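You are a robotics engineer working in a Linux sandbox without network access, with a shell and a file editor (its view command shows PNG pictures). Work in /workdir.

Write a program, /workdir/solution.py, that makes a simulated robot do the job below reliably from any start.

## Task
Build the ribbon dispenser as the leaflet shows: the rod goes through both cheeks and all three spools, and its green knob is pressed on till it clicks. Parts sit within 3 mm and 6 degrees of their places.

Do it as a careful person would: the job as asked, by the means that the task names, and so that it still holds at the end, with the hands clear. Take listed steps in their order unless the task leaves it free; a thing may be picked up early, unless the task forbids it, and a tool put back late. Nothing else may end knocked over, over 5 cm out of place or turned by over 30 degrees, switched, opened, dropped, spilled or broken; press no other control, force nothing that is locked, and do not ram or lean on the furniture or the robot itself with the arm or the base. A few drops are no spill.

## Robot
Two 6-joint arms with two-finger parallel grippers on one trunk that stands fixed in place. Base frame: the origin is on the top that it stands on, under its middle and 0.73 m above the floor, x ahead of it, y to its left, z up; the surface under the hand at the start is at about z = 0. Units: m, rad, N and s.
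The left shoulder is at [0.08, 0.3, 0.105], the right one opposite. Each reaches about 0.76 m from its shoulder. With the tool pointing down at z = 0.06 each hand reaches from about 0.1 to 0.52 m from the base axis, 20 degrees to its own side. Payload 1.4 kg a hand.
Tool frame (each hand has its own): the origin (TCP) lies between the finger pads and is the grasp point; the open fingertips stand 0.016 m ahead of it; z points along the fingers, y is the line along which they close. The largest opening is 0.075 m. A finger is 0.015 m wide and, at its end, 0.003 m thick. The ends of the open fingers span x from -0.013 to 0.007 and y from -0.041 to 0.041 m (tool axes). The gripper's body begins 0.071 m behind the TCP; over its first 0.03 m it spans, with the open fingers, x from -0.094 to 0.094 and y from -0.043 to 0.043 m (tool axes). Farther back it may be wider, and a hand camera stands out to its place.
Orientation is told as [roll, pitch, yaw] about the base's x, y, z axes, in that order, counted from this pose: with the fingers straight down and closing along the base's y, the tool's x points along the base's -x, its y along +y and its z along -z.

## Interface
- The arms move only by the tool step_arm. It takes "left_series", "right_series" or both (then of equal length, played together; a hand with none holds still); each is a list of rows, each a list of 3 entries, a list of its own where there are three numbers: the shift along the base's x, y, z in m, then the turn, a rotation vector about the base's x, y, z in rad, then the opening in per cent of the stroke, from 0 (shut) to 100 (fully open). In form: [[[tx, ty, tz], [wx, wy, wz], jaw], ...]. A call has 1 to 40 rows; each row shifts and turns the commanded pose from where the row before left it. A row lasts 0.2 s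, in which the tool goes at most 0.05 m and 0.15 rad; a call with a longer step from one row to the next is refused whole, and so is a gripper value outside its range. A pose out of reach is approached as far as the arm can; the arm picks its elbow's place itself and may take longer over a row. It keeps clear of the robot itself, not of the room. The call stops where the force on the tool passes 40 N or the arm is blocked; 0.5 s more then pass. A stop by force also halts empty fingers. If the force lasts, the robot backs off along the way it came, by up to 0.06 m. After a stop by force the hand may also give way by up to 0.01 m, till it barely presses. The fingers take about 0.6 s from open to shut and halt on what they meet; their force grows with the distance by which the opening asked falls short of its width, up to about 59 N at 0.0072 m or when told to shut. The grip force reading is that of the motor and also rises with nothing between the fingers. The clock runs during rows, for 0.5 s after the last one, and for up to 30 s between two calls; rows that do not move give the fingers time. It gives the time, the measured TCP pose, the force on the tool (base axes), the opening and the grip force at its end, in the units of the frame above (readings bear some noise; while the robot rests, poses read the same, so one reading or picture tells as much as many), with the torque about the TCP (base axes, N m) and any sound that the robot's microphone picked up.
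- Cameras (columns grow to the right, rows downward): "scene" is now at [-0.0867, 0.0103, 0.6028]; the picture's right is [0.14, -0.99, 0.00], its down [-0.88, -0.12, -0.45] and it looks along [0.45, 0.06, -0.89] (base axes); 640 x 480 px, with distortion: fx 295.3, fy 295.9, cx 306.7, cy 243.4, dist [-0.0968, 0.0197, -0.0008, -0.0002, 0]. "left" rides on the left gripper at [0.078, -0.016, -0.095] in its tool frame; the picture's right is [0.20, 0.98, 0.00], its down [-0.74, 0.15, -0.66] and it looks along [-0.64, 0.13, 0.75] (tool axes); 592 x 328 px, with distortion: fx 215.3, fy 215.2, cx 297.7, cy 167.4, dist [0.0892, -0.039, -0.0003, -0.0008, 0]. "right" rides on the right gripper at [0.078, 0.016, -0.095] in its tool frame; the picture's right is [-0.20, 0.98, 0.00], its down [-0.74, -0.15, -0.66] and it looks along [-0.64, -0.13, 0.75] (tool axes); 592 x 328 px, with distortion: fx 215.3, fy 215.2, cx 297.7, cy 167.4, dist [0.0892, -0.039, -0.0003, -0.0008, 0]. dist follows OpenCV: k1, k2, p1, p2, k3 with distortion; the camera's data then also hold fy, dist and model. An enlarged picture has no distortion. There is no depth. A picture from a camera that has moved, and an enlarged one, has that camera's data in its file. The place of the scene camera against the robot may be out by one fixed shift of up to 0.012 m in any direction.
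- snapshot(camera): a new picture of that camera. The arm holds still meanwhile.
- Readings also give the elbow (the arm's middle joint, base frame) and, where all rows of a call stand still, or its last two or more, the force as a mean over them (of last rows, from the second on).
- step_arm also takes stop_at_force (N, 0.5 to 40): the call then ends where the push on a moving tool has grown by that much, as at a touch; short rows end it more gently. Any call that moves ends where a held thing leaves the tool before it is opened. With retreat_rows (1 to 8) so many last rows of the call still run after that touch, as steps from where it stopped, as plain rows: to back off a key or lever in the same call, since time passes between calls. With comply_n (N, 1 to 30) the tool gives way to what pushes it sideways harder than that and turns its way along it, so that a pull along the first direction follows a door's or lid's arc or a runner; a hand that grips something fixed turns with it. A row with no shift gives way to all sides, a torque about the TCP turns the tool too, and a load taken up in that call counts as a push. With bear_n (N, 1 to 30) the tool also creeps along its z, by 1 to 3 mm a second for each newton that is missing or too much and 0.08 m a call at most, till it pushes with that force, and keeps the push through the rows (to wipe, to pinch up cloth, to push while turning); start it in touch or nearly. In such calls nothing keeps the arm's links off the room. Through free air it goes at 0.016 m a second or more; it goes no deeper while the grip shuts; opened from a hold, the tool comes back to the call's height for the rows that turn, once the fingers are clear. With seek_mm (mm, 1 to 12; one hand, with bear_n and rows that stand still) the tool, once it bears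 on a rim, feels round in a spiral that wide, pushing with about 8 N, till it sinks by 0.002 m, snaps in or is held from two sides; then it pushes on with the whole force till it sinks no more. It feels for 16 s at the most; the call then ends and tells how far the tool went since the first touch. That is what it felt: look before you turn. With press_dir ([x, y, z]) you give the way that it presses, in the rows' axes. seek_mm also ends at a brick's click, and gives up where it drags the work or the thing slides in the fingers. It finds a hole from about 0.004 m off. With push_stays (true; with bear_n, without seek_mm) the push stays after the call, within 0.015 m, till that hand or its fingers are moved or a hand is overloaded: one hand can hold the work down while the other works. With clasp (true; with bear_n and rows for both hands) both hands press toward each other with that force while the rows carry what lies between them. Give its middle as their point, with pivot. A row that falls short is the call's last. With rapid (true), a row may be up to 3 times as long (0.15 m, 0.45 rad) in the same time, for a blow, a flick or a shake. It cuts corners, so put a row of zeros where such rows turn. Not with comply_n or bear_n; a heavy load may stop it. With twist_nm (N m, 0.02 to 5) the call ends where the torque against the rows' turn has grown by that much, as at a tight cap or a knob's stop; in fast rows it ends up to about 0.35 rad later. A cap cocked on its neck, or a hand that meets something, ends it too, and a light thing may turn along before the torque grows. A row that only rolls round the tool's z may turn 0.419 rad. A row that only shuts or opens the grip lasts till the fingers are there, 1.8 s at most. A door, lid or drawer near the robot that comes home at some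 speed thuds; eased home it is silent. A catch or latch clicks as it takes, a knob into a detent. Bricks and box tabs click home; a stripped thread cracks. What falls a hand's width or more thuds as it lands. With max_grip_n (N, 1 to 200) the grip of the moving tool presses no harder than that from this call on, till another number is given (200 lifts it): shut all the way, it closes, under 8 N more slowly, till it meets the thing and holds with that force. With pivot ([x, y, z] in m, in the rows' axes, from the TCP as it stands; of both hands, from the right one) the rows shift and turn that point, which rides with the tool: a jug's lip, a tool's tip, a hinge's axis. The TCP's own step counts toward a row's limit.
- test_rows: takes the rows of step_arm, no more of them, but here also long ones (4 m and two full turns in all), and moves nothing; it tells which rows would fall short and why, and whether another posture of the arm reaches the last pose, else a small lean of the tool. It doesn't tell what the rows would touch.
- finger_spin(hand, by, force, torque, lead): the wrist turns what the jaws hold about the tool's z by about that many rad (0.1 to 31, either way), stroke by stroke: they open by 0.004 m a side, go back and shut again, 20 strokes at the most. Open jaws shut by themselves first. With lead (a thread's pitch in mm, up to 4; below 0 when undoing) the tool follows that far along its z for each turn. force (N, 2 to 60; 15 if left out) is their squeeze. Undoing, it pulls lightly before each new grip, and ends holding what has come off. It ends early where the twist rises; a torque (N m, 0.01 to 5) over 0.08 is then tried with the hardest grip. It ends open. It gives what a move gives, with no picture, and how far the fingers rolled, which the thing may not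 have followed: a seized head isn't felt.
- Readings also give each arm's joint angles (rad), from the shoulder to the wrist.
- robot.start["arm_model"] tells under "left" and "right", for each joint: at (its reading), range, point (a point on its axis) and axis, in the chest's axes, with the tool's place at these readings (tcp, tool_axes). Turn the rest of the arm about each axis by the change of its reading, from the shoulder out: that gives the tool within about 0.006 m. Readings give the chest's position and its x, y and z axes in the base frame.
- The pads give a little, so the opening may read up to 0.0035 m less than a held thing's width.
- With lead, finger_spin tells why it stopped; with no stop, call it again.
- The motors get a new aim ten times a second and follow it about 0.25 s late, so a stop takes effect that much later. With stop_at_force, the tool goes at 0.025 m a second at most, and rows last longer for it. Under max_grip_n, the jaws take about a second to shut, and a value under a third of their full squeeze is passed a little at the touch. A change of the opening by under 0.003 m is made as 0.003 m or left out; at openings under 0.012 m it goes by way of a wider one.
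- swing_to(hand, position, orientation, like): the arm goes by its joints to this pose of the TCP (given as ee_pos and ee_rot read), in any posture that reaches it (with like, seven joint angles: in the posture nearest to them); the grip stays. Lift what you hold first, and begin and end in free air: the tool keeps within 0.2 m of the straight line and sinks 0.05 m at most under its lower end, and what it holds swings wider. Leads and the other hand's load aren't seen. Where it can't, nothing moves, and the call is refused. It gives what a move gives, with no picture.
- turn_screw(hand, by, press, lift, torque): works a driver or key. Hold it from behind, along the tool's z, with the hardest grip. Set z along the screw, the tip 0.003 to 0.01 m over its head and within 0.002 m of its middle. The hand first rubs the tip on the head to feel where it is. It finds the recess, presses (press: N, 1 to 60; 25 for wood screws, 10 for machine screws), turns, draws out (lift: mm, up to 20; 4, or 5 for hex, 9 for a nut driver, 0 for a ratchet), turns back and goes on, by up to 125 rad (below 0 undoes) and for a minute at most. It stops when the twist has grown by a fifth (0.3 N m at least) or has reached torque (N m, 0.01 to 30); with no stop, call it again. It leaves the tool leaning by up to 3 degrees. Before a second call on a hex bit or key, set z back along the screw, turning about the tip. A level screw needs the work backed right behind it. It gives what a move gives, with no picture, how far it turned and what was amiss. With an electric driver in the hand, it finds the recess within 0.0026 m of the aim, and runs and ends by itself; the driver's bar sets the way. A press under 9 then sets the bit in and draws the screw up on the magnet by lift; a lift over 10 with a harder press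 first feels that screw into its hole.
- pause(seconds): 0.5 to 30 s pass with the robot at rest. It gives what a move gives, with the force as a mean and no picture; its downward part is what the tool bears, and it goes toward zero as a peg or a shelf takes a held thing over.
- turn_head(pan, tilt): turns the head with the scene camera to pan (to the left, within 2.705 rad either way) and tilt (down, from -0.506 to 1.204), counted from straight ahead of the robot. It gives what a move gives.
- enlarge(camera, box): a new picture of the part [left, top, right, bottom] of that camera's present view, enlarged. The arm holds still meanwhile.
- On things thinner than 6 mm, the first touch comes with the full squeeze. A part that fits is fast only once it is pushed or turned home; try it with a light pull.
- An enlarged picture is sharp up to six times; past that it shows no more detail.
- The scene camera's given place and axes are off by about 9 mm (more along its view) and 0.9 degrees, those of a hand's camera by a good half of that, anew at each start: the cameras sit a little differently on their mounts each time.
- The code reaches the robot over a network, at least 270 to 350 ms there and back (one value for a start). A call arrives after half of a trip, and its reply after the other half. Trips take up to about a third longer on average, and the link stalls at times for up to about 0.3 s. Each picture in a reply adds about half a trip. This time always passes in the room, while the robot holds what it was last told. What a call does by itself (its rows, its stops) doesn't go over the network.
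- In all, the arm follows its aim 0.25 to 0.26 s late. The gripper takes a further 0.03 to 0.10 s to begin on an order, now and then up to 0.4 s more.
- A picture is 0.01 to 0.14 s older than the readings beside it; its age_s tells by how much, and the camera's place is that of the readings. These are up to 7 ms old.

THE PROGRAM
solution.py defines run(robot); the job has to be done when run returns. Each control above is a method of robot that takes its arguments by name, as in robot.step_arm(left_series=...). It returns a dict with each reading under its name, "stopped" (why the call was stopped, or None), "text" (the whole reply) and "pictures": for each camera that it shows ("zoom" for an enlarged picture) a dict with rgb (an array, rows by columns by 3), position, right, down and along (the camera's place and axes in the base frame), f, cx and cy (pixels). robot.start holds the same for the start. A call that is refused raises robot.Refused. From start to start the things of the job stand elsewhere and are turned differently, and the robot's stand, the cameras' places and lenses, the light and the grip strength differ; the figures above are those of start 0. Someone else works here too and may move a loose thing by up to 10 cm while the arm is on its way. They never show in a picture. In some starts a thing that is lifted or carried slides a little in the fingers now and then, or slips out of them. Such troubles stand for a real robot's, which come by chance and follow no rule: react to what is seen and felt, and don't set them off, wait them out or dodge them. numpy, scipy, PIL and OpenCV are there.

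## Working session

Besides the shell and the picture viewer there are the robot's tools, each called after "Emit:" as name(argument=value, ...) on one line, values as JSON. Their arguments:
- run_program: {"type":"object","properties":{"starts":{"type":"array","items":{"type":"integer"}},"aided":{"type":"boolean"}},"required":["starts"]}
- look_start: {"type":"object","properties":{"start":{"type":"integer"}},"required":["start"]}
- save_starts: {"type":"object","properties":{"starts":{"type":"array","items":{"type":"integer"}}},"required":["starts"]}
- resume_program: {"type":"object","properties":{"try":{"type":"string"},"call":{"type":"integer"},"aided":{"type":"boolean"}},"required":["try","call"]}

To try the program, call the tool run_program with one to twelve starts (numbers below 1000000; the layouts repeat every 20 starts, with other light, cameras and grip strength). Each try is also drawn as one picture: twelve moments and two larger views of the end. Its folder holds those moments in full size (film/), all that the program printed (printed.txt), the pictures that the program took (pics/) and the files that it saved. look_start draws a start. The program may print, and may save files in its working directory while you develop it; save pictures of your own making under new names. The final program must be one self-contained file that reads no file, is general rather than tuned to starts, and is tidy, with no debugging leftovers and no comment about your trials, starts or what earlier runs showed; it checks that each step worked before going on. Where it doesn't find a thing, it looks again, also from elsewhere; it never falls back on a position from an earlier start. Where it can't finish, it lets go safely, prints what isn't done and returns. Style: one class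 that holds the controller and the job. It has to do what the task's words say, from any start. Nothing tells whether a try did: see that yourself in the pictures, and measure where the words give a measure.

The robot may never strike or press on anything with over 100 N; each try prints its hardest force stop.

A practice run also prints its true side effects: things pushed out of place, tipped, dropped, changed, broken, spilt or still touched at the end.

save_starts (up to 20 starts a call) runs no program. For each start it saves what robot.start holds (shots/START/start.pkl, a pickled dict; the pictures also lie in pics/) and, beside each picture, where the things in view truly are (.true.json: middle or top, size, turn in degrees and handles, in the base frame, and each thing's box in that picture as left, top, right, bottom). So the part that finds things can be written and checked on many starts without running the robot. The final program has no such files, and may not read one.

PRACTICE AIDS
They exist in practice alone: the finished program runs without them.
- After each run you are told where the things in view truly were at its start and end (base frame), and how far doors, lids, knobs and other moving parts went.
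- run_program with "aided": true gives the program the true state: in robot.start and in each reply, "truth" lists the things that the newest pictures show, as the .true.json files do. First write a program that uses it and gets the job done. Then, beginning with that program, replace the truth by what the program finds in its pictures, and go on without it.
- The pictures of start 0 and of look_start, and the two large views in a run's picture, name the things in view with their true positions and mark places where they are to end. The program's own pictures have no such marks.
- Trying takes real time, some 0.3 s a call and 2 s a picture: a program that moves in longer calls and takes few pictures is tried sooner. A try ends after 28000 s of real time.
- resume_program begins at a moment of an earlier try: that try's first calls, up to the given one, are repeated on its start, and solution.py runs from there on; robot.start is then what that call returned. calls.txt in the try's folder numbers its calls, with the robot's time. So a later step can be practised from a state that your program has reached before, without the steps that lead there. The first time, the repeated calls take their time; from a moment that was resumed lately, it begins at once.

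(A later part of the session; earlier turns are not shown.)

Emit:
run_program(starts=[252,253,254,255,256,257,258,259,260,261])

```text
start 252: the program ran to its end; ended at 634 s after 376 calls; force stops 0; side effects: none; picture: runs/049_start252/film.png
truly, at the start (base frame, m): dispenser base middle [0.254, 0.055, 0.018], turned 64.0 degrees; red ribbon spool middle [0.395, 0.176, 0.036], turned 86.0 degrees; yellow ribbon spool middle [0.404, 0.291, 0.036], turned 86.0 degrees; blue ribbon spool middle [0.4, 0.236, 0.036], turned 86.0 degrees; dispenser cheek middle [0.261, 0.217, 0.037], turned 26.0 degrees; dispenser cheek middle [0.308, 0.239, 0.037], turned 26.0 degrees; dispenser rod middle [0.318, -0.201, 0.023], turned -97.0 degrees; end knob middle [0.284, -0.12, 0.022], turned 86.0 degrees; spool rest middle [0.399, 0.232, 0.009], turned -94.0 degrees; letter l type block middle [0.386, 0.414, 0.012], turned -84.0 degrees; slotted rack middle [0.285, 0.228, 0.008], turned -64.0 degrees; lock wedge middle [0.296, 0.424, 0.011], turned -86.0 degrees; rod rest middle [0.294, -0.193, 0.012], turned -101.0 degrees; letter a type block middle [0.373, 0.486, 0.012], turned -80.0 degrees; letter t type block middle [0.293, 0.495, 0.012], turned -105.0 degrees; dispenser leaflet middle [0.588, 0.099, 0.133], turned -99.0 degrees
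truly, at the end (base frame, m): dispenser base middle [0.221, 0.019, 0.018], turned -90.0 degrees; red ribbon spool middle [0.221, 0.053, 0.048], turned -52.0 degrees; yellow ribbon spool middle [0.221, 0.012, 0.048], turned -51.0 degrees; blue ribbon spool middle [0.221, -0.022, 0.048], turned 0.0 degrees; dispenser cheek middle [0.221, -0.047, 0.04], turned 90.0 degrees; dispenser cheek middle [0.221, 0.085, 0.04], turned 90.0 degrees; dispenser rod middle [0.221, 0.014, 0.048], turned -180.0 degrees; end knob middle [0.221, 0.102, 0.048], turned 0.0 degrees; lock wedge middle [0.296, 0.424, 0.011], turned -86.0 degrees; letter t type block middle [0.293, 0.495, 0.012], turned -105.0 degrees; letter l type block middle [0.386, 0.414, 0.012], turned -84.0 degrees; letter a type block middle [0.373, 0.486, 0.012], turned -80.0 degrees; slotted rack middle [0.285, 0.228, 0.008], turned -64.0 degrees; rod rest middle [0.295, -0.194, 0.012], turned -101.0 degrees; spool rest middle [0.399, 0.232, 0.009], turned -94.0 degrees; letter u type block middle [0.433, 0.58, 0.012], turned -166.0 degrees
The dispenser is built.

start 253: the program ran to its end; ended at 744 s after 444 calls; force stops 0; side effects: none; picture: runs/049_start253/film.png
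truly, at the start (base frame, m): dispenser base middle [0.158, 0.051, 0.018], turned 136.0 degrees; red ribbon spool middle [0.421, -0.032, 0.036], turned 78.0 degrees; yellow ribbon spool middle [0.444, 0.082, 0.036], turned 78.0 degrees; blue ribbon spool middle [0.433, 0.027, 0.036], turned 78.0 degrees; dispenser cheek middle [0.28, 0.103, 0.037], turned 5.0 degrees; dispenser cheek middle [0.331, 0.108, 0.037], turned 5.0 degrees; dispenser rod middle [0.394, -0.374, 0.023], turned -103.0 degrees; end knob middle [0.368, -0.29, 0.022], turned 80.0 degrees; letter l type block middle [0.364, 0.257, 0.012], turned -75.0 degrees; letter a type block middle [0.34, 0.326, 0.012], turned -71.0 degrees; rod rest middle [0.371, -0.364, 0.012], turned -106.0 degrees; lock wedge middle [0.275, 0.252, 0.011], turned -77.0 degrees; letter u type block middle [0.385, 0.428, 0.012], turned -157.0 degrees; letter t type block middle [0.261, 0.321, 0.012], turned -96.0 degrees; slotted rack middle [0.305, 0.106, 0.008], turned -85.0 degrees; letter h type block middle [0.384, 0.518, 0.012], turned -93.0 degrees
truly, at the end (base frame, m): dispenser base middle [0.202, 0.022, 0.018], turned -90.0 degrees; red ribbon spool middle [0.202, 0.057, 0.048], turned 180.0 degrees; yellow ribbon spool middle [0.202, 0.017, 0.048], turned 180.0 degrees; blue ribbon spool middle [0.201, -0.017, 0.048], turned 180.0 degrees; dispenser cheek middle [0.201, -0.044, 0.04], turned 90.0 degrees; dispenser cheek middle [0.202, 0.088, 0.04], turned 90.0 degrees; dispenser rod middle [0.202, 0.016, 0.048], turned 180.0 degrees; end knob middle [0.202, 0.104, 0.048], turned 180.0 degrees; letter t type block middle [0.261, 0.321, 0.012], turned -96.0 degrees; letter a type block middle [0.34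, 0.326, 0.012], turned -71.0 degrees; lock wedge middle [0.275, 0.252, 0.011], turned -77.0 degrees; letter u type block middle [0.385, 0.428, 0.012], turned -157.0 degrees; rod rest middle [0.372, -0.364, 0.012], turned -106.0 degrees; letter h type block middle [0.384, 0.518, 0.012], turned -93.0 degrees; letter l type block middle [0.364, 0.257, 0.012], turned -75.0 degrees; slotted rack middle [0.307, 0.106, 0.008], turned -85.0 degrees
The dispenser is built.

start 254: the program ran to its end; ended at 811 s after 477 calls; force stops 0; side effects: none; picture: runs/049_start254/film.png
truly, at the start (base frame, m): dispenser base middle [0.133, -0.03, 0.018], turned 105.0 degrees; red ribbon spool middle [0.331, 0.109, 0.036], turned 82.0 degrees; yellow ribbon spool middle [0.346, 0.224, 0.036], turned 82.0 degrees; blue ribbon spool middle [0.339, 0.169, 0.036], turned 82.0 degrees; dispenser cheek middle [0.133, 0.202, 0.037], turned -29.0 degrees; dispenser cheek middle [0.179, 0.177, 0.037], turned -29.0 degrees; dispenser rod middle [0.284, -0.299, 0.023], turned -73.0 degrees; end knob middle [0.219, -0.239, 0.022], turned 110.0 degrees; letter l type block middle [0.295, 0.326, 0.012], turned -75.0 degrees; spool rest middle [0.338, 0.165, 0.009], turned -98.0 degrees; rod rest middle [0.259, -0.302, 0.012], turned -76.0 degrees; letter a type block middle [0.271, 0.395, 0.012], turned -71.0 degrees; lock wedge middle [0.205, 0.321, 0.011], turned -77.0 degrees; letter u type block middle [0.316, 0.497, 0.012], turned -157.0 degrees; dispenser leaflet middle [0.546, -0.081, 0.133], turned -91.0 degrees; slotted rack middle [0.156, 0.189, 0.008], turned -119.0 degrees
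truly, at the end (base frame, m): dispenser base middle [0.224, 0.011, 0.018], turned -90.0 degrees; red ribbon spool middle [0.224, 0.045, 0.048], turned -131.0 degrees; yellow ribbon spool middle [0.224, 0.005, 0.048], turned -3.0 degrees; blue ribbon spool middle [0.224, -0.029, 0.048], turned 0.0 degrees; dispenser cheek middle [0.224, 0.076, 0.04], turned 90.0 degrees; dispenser cheek middle [0.224, -0.055, 0.04], turned 90.0 degrees; dispenser rod middle [0.224, 0.005, 0.048], turned 180.0 degrees; end knob middle [0.224, 0.093, 0.048], turned 1.0 degrees; letter t type block middle [0.191, 0.39, 0.012], turned -96.0 degrees; letter a type block middle [0.271, 0.395, 0.012], turned -71.0 degrees; lock wedge middle [0.205, 0.321, 0.011], turned -77.0 degrees; letter l type block middle [0.295, 0.326, 0.012], turned -75.0 degrees; rod rest middle [0.259, -0.302, 0.012], turned -77.0 degrees; letter u type block middle [0.316, 0.497, 0.012], turned -157.0 degrees; letter h type block middle [0.316, 0.587, 0.012], turned -93.0 degrees; slotted rack middle [0.174, 0.169, 0.008], turned -118.0 degrees
The dispenser is built.

start 255: the program ran to its end; ended at 694 s after 412 calls; force stops 0; side effects: none; picture: runs/049_start255/film.png
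truly, at the start (base frame, m): dispenser base middle [0.216, -0.05, 0.018], turned -116.0 degrees; red ribbon spool middle [0.398, 0.049, 0.036], turned 85.0 degrees; yellow ribbon spool middle [0.409, 0.164, 0.036], turned 85.0 degrees; blue ribbon spool middle [0.404, 0.109, 0.036], turned 85.0 degrees; dispenser cheek middle [0.136, 0.191, 0.037], turned -25.0 degrees; dispenser cheek middle [0.183, 0.169, 0.037], turned -25.0 degrees; dispenser rod middle [0.394, -0.136, 0.023], turned -96.0 degrees; end knob middle [0.359, -0.056, 0.022], turned 87.0 degrees; letter l type block middle [0.324, 0.352, 0.012], turned -82.0 degrees; letter a type block middle [0.309, 0.423, 0.012], turned -78.0 degrees; lock wedge middle [0.234, 0.358, 0.011], turned -84.0 degrees; rod rest middle [0.37, -0.129, 0.012], turned -100.0 degrees; spool rest middle [0.403, 0.105, 0.009], turned -95.0 degrees; letter u type block middle [0.365, 0.519, 0.012], turned -164.0 degrees; dispenser leaflet middle [0.55, -0.064, 0.133], turned -94.0 degrees; slotted rack middle [0.16, 0.18, 0.008], turned -115.0 degrees
truly, at the end (base frame, m): dispenser base middle [0.254, 0.017, 0.018], turned -90.0 degrees; red ribbon spool middle [0.254, 0.052, 0.048], turned 180.0 degrees; yellow ribbon spool middle [0.254, 0.012, 0.048], turned 180.0 degrees; blue ribbon spool middle [0.254, -0.022, 0.048], turned -175.0 degrees; dispenser cheek middle [0.254, 0.083, 0.04], turned 90.0 degrees; dispenser cheek middle [0.253, -0.049, 0.04], turned 90.0 degrees; dispenser rod middle [0.254, 0.012, 0.048], turned 179.0 degrees; end knob middle [0.255, 0.1, 0.048], turned 0.0 degrees; letter t type block middle [0.229, 0.428, 0.012], turned -103.0 degrees; lock wedge middle [0.234, 0.358, 0.011], turned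 -84.0 degrees; letter a type block middle [0.309, 0.423, 0.012], turned -78.0 degrees; letter l type block middle [0.324, 0.352, 0.012], turned -82.0 degrees; letter u type block middle [0.365, 0.519, 0.012], turned -164.0 degrees; slotted rack middle [0.173, 0.158, 0.008], turned -115.0 degrees; letter h type block middle [0.376, 0.609, 0.012], turned -100.0 degrees; rod rest middle [0.372, -0.129, 0.012], turned -100.0 degrees
The dispenser is built.

start 256: the program ran to its end; ended at 887 s after 499 calls; force stops 0; side effects: none; picture: runs/049_start256/film.png
truly, at the start (base frame, m): dispenser base middle [0.251, 0.034, 0.018], turned 92.0 degrees; red ribbon spool middle [0.425, 0.065, 0.036], turned 103.0 degrees; yellow ribbon spool middle [0.398, 0.178, 0.036], turned 103.0 degrees; blue ribbon spool middle [0.411, 0.124, 0.036], turned 103.0 degrees; dispenser cheek middle [0.238, 0.193, 0.037], turned 18.0 degrees; dispenser cheek middle [0.287, 0.209, 0.037], turned 18.0 degrees; dispenser rod middle [0.446, -0.113, 0.023], turned -80.0 degrees; end knob middle [0.389, -0.046, 0.022], turned 103.0 degrees; letter l type block middle [0.359, 0.367, 0.012], turned -75.0 degrees; lock wedge middle [0.269, 0.363, 0.011], turned -77.0 degrees; letter a type block middle [0.335, 0.436, 0.012], turned -71.0 degrees; slotted rack middle [0.263, 0.201, 0.008], turned -72.0 degrees; spool rest middle [0.412, 0.12, 0.009], turned -77.0 degrees; rod rest middle [0.421, -0.113, 0.012], turned -83.0 degrees; letter u type block middle [0.381, 0.538, 0.012], turned -157.0 degrees; dispenser leaflet middle [0.608, -0.071, 0.133], turned -83.0 degrees
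truly, at the end (base frame, m): dispenser base middle [0.222, 0.026, 0.018], turned -91.0 degrees; red ribbon spool middle [0.222, 0.06, 0.048], turned 179.0 degrees; yellow ribbon spool middle [0.222, 0.02, 0.048], turned -86.0 degrees; blue ribbon spool middle [0.222, -0.014, 0.048], turned -1.0 degrees; dispenser cheek middle [0.221, -0.04, 0.04], turned 89.0 degrees; dispenser cheek middle [0.223, 0.092, 0.04], turned 89.0 degrees; dispenser rod middle [0.222, 0.021, 0.048], turned 179.0 degrees; end knob middle [0.223, 0.109, 0.048], turned 179.0 degrees; letter t type block middle [0.255, 0.432, 0.012], turned -96.0 degrees; lock wedge middle [0.269, 0.363, 0.011], turned -77.0 degrees; letter a type block middle [0.335, 0.436, 0.012], turned -71.0 degrees; letter l type block middle [0.359, 0.367, 0.012], turned -75.0 degrees; letter u type block middle [0.381, 0.538, 0.012], turned -157.0 degrees; slotted rack middle [0.265, 0.199, 0.008], turned -77.0 degrees; letter h type block middle [0.381, 0.628, 0.012], turned -93.0 degrees; spool rest middle [0.412, 0.121, 0.009], turned -77.0 degrees
Setback: the cheek 1 is not where it was.
The dispenser is built.

start 257: the program ran to its end; ended at 712 s after 423 calls; force stops 0; side effects: none; picture: runs/049_start257/film.png
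truly, at the start (base frame, m): dispenser base middle [0.194, -0.047, 0.018], turned 149.0 degrees; red ribbon spool middle [0.41, 0.089, 0.036], turned 84.0 degrees; yellow ribbon spool middle [0.423, 0.204, 0.036], turned 84.0 degrees; blue ribbon spool middle [0.417, 0.149, 0.036], turned 84.0 degrees; dispenser cheek middle [0.172, 0.18, 0.037], turned 23.0 degrees; dispenser cheek middle [0.22, 0.2, 0.037], turned 23.0 degrees; dispenser rod middle [0.324, -0.315, 0.023], turned -77.0 degrees; end knob middle [0.264, -0.251, 0.022], turned 106.0 degrees; letter l type block middle [0.386, 0.299, 0.012], turned -82.0 degrees; letter a type block middle [0.371, 0.371, 0.012], turned -78.0 degrees; lock wedge middle [0.297, 0.305, 0.011], turned -84.0 degrees; rod rest middle [0.299, -0.316, 0.012], turned -81.0 degrees; letter t type block middle [0.291, 0.376, 0.012], turned -103.0 degrees; spool rest middle [0.416, 0.145, 0.009], turned -96.0 degrees; letter u type block middle [0.427, 0.467, 0.012], turned -164.0 degrees; dispenser leaflet middle [0.585, -0.135, 0.133], turned -98.0 degrees
truly, at the end (base frame, m): dispenser base middle [0.225, 0.023, 0.018], turned -90.0 degrees; red ribbon spool middle [0.225, 0.057, 0.048], turned 180.0 degrees; yellow ribbon spool middle [0.225, 0.017, 0.048], turned 180.0 degrees; blue ribbon spool middle [0.225, -0.017, 0.048], turned 128.0 degrees; dispenser cheek middle [0.225, -0.043, 0.04], turned 90.0 degrees; dispenser cheek middle [0.225, 0.089, 0.04], turned 90.0 degrees; dispenser rod middle [0.225, 0.018, 0.048], turned 0.0 degrees; end knob middle [0.225, 0.106, 0.048], turned 180.0 degrees; letter t type block middle [0.291, 0.376, 0.012], turned -103.0 degrees; lock wedge middle [0.297, 0.305, 0.011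], turned -84.0 degrees; rod rest middle [0.301, -0.316, 0.012], turned -81.0 degrees; letter a type block middle [0.371, 0.371, 0.012], turned -78.0 degrees; letter l type block middle [0.386, 0.299, 0.012], turned -82.0 degrees; slotted rack middle [0.196, 0.19, 0.008], turned -67.0 degrees; letter u type block middle [0.427, 0.467, 0.012], turned -164.0 degrees; letter h type block middle [0.438, 0.557, 0.012], turned -100.0 degrees
The dispenser is built.

start 258: the program ran to its end; ended at 687 s after 396 calls; force stops 0; side effects: none; picture: runs/049_start258/film.png
truly, at the start (base frame, m): dispenser base middle [0.266, 0.023, 0.018], turned -3.0 degrees; red ribbon spool middle [0.349, 0.167, 0.036], turned 78.0 degrees; yellow ribbon spool middle [0.373, 0.281, 0.036], turned 78.0 degrees; blue ribbon spool middle [0.362, 0.226, 0.036], turned 78.0 degrees; dispenser cheek middle [0.179, 0.238, 0.037], turned -33.0 degrees; dispenser cheek middle [0.223, 0.21, 0.037], turned -33.0 degrees; dispenser rod middle [0.26, -0.179, 0.023], turned -68.0 degrees; end knob middle [0.191, -0.125, 0.022], turned 115.0 degrees; spool rest middle [0.361, 0.222, 0.009], turned -102.0 degrees; letter l type block middle [0.309, 0.39, 0.012], turned -84.0 degrees; rod rest middle [0.236, -0.184, 0.012], turned -72.0 degrees; letter a type block middle [0.296, 0.462, 0.012], turned -80.0 degrees; slotted rack middle [0.201, 0.224, 0.008], turned -123.0 degrees; dispenser leaflet middle [0.491, -0.1, 0.133], turned -95.0 degrees; letter u type block middle [0.356, 0.556, 0.012], turned -166.0 degrees; letter h type block middle [0.37, 0.645, 0.012], turned -102.0 degrees
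truly, at the end (base frame, m): dispenser base middle [0.222, 0.026, 0.018], turned -90.0 degrees; red ribbon spool middle [0.222, 0.06, 0.048], turned -180.0 degrees; yellow ribbon spool middle [0.222, 0.02, 0.048], turned 0.0 degrees; blue ribbon spool middle [0.222, -0.014, 0.048], turned 0.0 degrees; dispenser cheek middle [0.222, 0.092, 0.04], turned -90.0 degrees; dispenser cheek middle [0.222, -0.04, 0.04], turned -90.0 degrees; dispenser rod middle [0.222, 0.021, 0.048], turned -180.0 degrees; end knob middle [0.222, 0.109, 0.048], turned 0.0 degrees; lock wedge middle [0.22, 0.399, 0.011], turned -86.0 degrees; letter t type block middle [0.217, 0.47, 0.012], turned -105.0 degrees; letter a type block middle [0.296, 0.462, 0.012], turned -80.0 degrees; letter l type block middle [0.309, 0.39, 0.012], turned -84.0 degrees; slotted rack middle [0.223, 0.212, 0.008], turned -123.0 degrees; letter u type block middle [0.356, 0.556, 0.012], turned -166.0 degrees; rod rest middle [0.236, -0.184, 0.012], turned -72.0 degrees; spool rest middle [0.361, 0.221, 0.009], turned -102.0 degrees
The dispenser is built.

start 259: the program ran to its end; ended at 747 s after 446 calls; force stops 0; side effects: none; picture: runs/049_start259/film.png
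truly, at the start (base frame, m): dispenser base middle [0.235, -0.037, 0.018], turned 85.0 degrees; red ribbon spool middle [0.387, 0.098, 0.036], turned 76.0 degrees; yellow ribbon spool middle [0.415, 0.21, 0.036], turned 76.0 degrees; blue ribbon spool middle [0.401, 0.156, 0.036], turned 76.0 degrees; dispenser cheek middle [0.245, 0.217, 0.037], turned 9.0 degrees; dispenser cheek middle [0.296, 0.225, 0.037], turned 9.0 degrees; dispenser rod middle [0.412, -0.199, 0.023], turned -94.0 degrees; end knob middle [0.374, -0.12, 0.022], turned 89.0 degrees; letter l type block middle [0.368, 0.325, 0.012], turned -80.0 degrees; letter a type block middle [0.351, 0.395, 0.012], turned -76.0 degrees; rod rest middle [0.388, -0.193, 0.012], turned -98.0 degrees; lock wedge middle [0.278, 0.328, 0.011], turned -82.0 degrees; spool rest middle [0.4, 0.152, 0.009], turned -104.0 degrees; slotted rack middle [0.271, 0.221, 0.008], turned -81.0 degrees; letter t type block middle [0.271, 0.399, 0.012], turned -101.0 degrees; letter u type block middle [0.405, 0.493, 0.012], turned -162.0 degrees
truly, at the end (base frame, m): dispenser base middle [0.22, 0.024, 0.018], turned -90.0 degrees; red ribbon spool middle [0.22, 0.057, 0.048], turned -180.0 degrees; yellow ribbon spool middle [0.22, 0.018, 0.048], turned -180.0 degrees; blue ribbon spool middle [0.22, -0.017, 0.048], turned -180.0 degrees; dispenser cheek middle [0.221, -0.042, 0.04], turned 90.0 degrees; dispenser cheek middle [0.221, 0.09, 0.04], turned 90.0 degrees; dispenser rod middle [0.221, 0.019, 0.048], turned -180.0 degrees; end knob middle [0.221, 0.107, 0.048], turned 0.0 degrees; letter t type block middle [0.271, 0.399, 0.012], turned -101.0 degrees; lock wedge middle [0.278, 0.328, 0.011], turned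 -82.0 degrees; letter a type block middle [0.351, 0.395, 0.012], turned -76.0 degrees; letter l type block middle [0.368, 0.325, 0.012], turned -80.0 degrees; slotted rack middle [0.269, 0.221, 0.008], turned -82.0 degrees; letter u type block middle [0.405, 0.493, 0.012], turned -162.0 degrees; letter h type block middle [0.414, 0.583, 0.012], turned -98.0 degrees; rod rest middle [0.388, -0.193, 0.012], turned -98.0 degrees
Setback: the cheek 2 has left the hand.
Setback: the yellow has left the hand.
The dispenser is built.

start 260: the program ran to its end; ended at 707 s after 431 calls; force stops 0; side effects: none; picture: runs/049_start260/film.png
truly, at the start (base frame, m): dispenser base middle [0.227, -0.079, 0.018], turned 2.0 degrees; red ribbon spool middle [0.356, 0.065, 0.036], turned 90.0 degrees; yellow ribbon spool middle [0.357, 0.181, 0.036], turned 90.0 degrees; blue ribbon spool middle [0.357, 0.125, 0.036], turned 90.0 degrees; dispenser cheek middle [0.073, 0.086, 0.037], turned 31.0 degrees; dispenser cheek middle [0.117, 0.113, 0.037], turned 31.0 degrees; dispenser rod middle [0.279, -0.241, 0.023], turned -53.0 degrees; end knob middle [0.198, -0.208, 0.022], turned 130.0 degrees; letter l type block middle [0.27, 0.269, 0.012], turned -75.0 degrees; letter a type block middle [0.247, 0.338, 0.012], turned -71.0 degrees; dispenser leaflet middle [0.531, -0.163, 0.133], turned -88.0 degrees; rod rest middle [0.257, -0.253, 0.012], turned -56.0 degrees; letter u type block middle [0.292, 0.44, 0.012], turned -157.0 degrees; spool rest middle [0.357, 0.121, 0.009], turned -90.0 degrees; lock wedge middle [0.18, 0.265, 0.011], turned -77.0 degrees; letter t type block middle [0.167, 0.334, 0.012], turned -96.0 degrees
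truly, at the end (base frame, m): dispenser base middle [0.221, 0.023, 0.018], turned -90.0 degrees; red ribbon spool middle [0.221, 0.057, 0.048], turned 180.0 degrees; yellow ribbon spool middle [0.221, 0.017, 0.048], turned -1.0 degrees; blue ribbon spool middle [0.221, -0.017, 0.048], turned -2.0 degrees; dispenser cheek middle [0.221, -0.043, 0.04], turned -90.0 degrees; dispenser cheek middle [0.221, 0.089, 0.04], turned 90.0 degrees; dispenser rod middle [0.221, 0.017, 0.048], turned 180.0 degrees; end knob middle [0.221, 0.105, 0.048], turned 180.0 degrees; letter a type block middle [0.247, 0.338, 0.012], turned -71.0 degrees; letter u type block middle [0.292, 0.44, 0.012], turned -157.0 degrees; letter t type block middle [0.167, 0.334, 0.012], turned -96.0 degrees; lock wedge middle [0.18, 0.265, 0.011], turned -77.0 degrees; letter l type block middle [0.27, 0.269, 0.012], turned -75.0 degrees; letter h type block middle [0.293, 0.53, 0.012], turned -93.0 degrees; rod rest middle [0.257, -0.253, 0.012], turned -56.0 degrees; type leaflet middle [0.506, 0.559, 0.133], turned -87.0 degrees
The dispenser is built.

start 261: the program ran to its end; ended at 764 s after 441 calls; force stops 0; side effects: none; picture: runs/049_start261/film.png
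truly, at the start (base frame, m): dispenser base middle [0.187, 0.053, 0.018], turned -168.0 degrees; red ribbon spool middle [0.363, 0.119, 0.036], turned 82.0 degrees; yellow ribbon spool middle [0.38, 0.234, 0.036], turned 82.0 degrees; blue ribbon spool middle [0.372, 0.179, 0.036], turned 82.0 degrees; dispenser cheek middle [0.241, 0.211, 0.037], turned 33.0 degrees; dispenser cheek middle [0.284, 0.239, 0.037], turned 33.0 degrees; dispenser rod middle [0.385, -0.131, 0.023], turned -106.0 degrees; end knob middle [0.364, -0.046, 0.022], turned 77.0 degrees; spool rest middle [0.371, 0.175, 0.009], turned -98.0 degrees; slotted rack middle [0.263, 0.225, 0.008], turned -57.0 degrees; letter l type block middle [0.386, 0.463, 0.012], turned -84.0 degrees; rod rest middle [0.363, -0.12, 0.012], turned -110.0 degrees; lock wedge middle [0.296, 0.472, 0.011], turned -86.0 degrees; letter a type block middle [0.372, 0.535, 0.012], turned -80.0 degrees; letter t type block middle [0.293, 0.542, 0.012], turned -105.0 degrees; dispenser leaflet middle [0.593, 0.059, 0.133], turned -95.0 degrees
truly, at the end (base frame, m): dispenser base middle [0.22, 0.018, 0.018], turned -90.0 degrees; red ribbon spool middle [0.219, 0.052, 0.048], turned -119.0 degrees; yellow ribbon spool middle [0.22, 0.013, 0.048], turned -118.0 degrees; blue ribbon spool middle [0.22, -0.022, 0.048], turned 0.0 degrees; dispenser cheek middle [0.22, -0.048, 0.04], turned 90.0 degrees; dispenser cheek middle [0.22, 0.084, 0.04], turned -90.0 degrees; dispenser rod middle [0.22, 0.013, 0.048], turned -180.0 degrees; end knob middle [0.219, 0.101, 0.048], turned -180.0 degrees; lock wedge middle [0.296, 0.472, 0.011], turned -86.0 degrees; letter t type block middle [0.293, 0.542, 0.012], turned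 -105.0 degrees; letter l type block middle [0.386, 0.463, 0.012], turned -84.0 degrees; slotted rack middle [0.262, 0.224, 0.008], turned -56.0 degrees; letter a type block middle [0.372, 0.535, 0.012], turned -80.0 degrees; spool rest middle [0.371, 0.174, 0.009], turned -98.0 degrees; letter u type block middle [0.432, 0.629, 0.012], turned -166.0 degrees; rod rest middle [0.363, -0.12, 0.012], turned -110.0 degrees
Setback: the cheek 1 has left the hand.
The dispenser is built.
```

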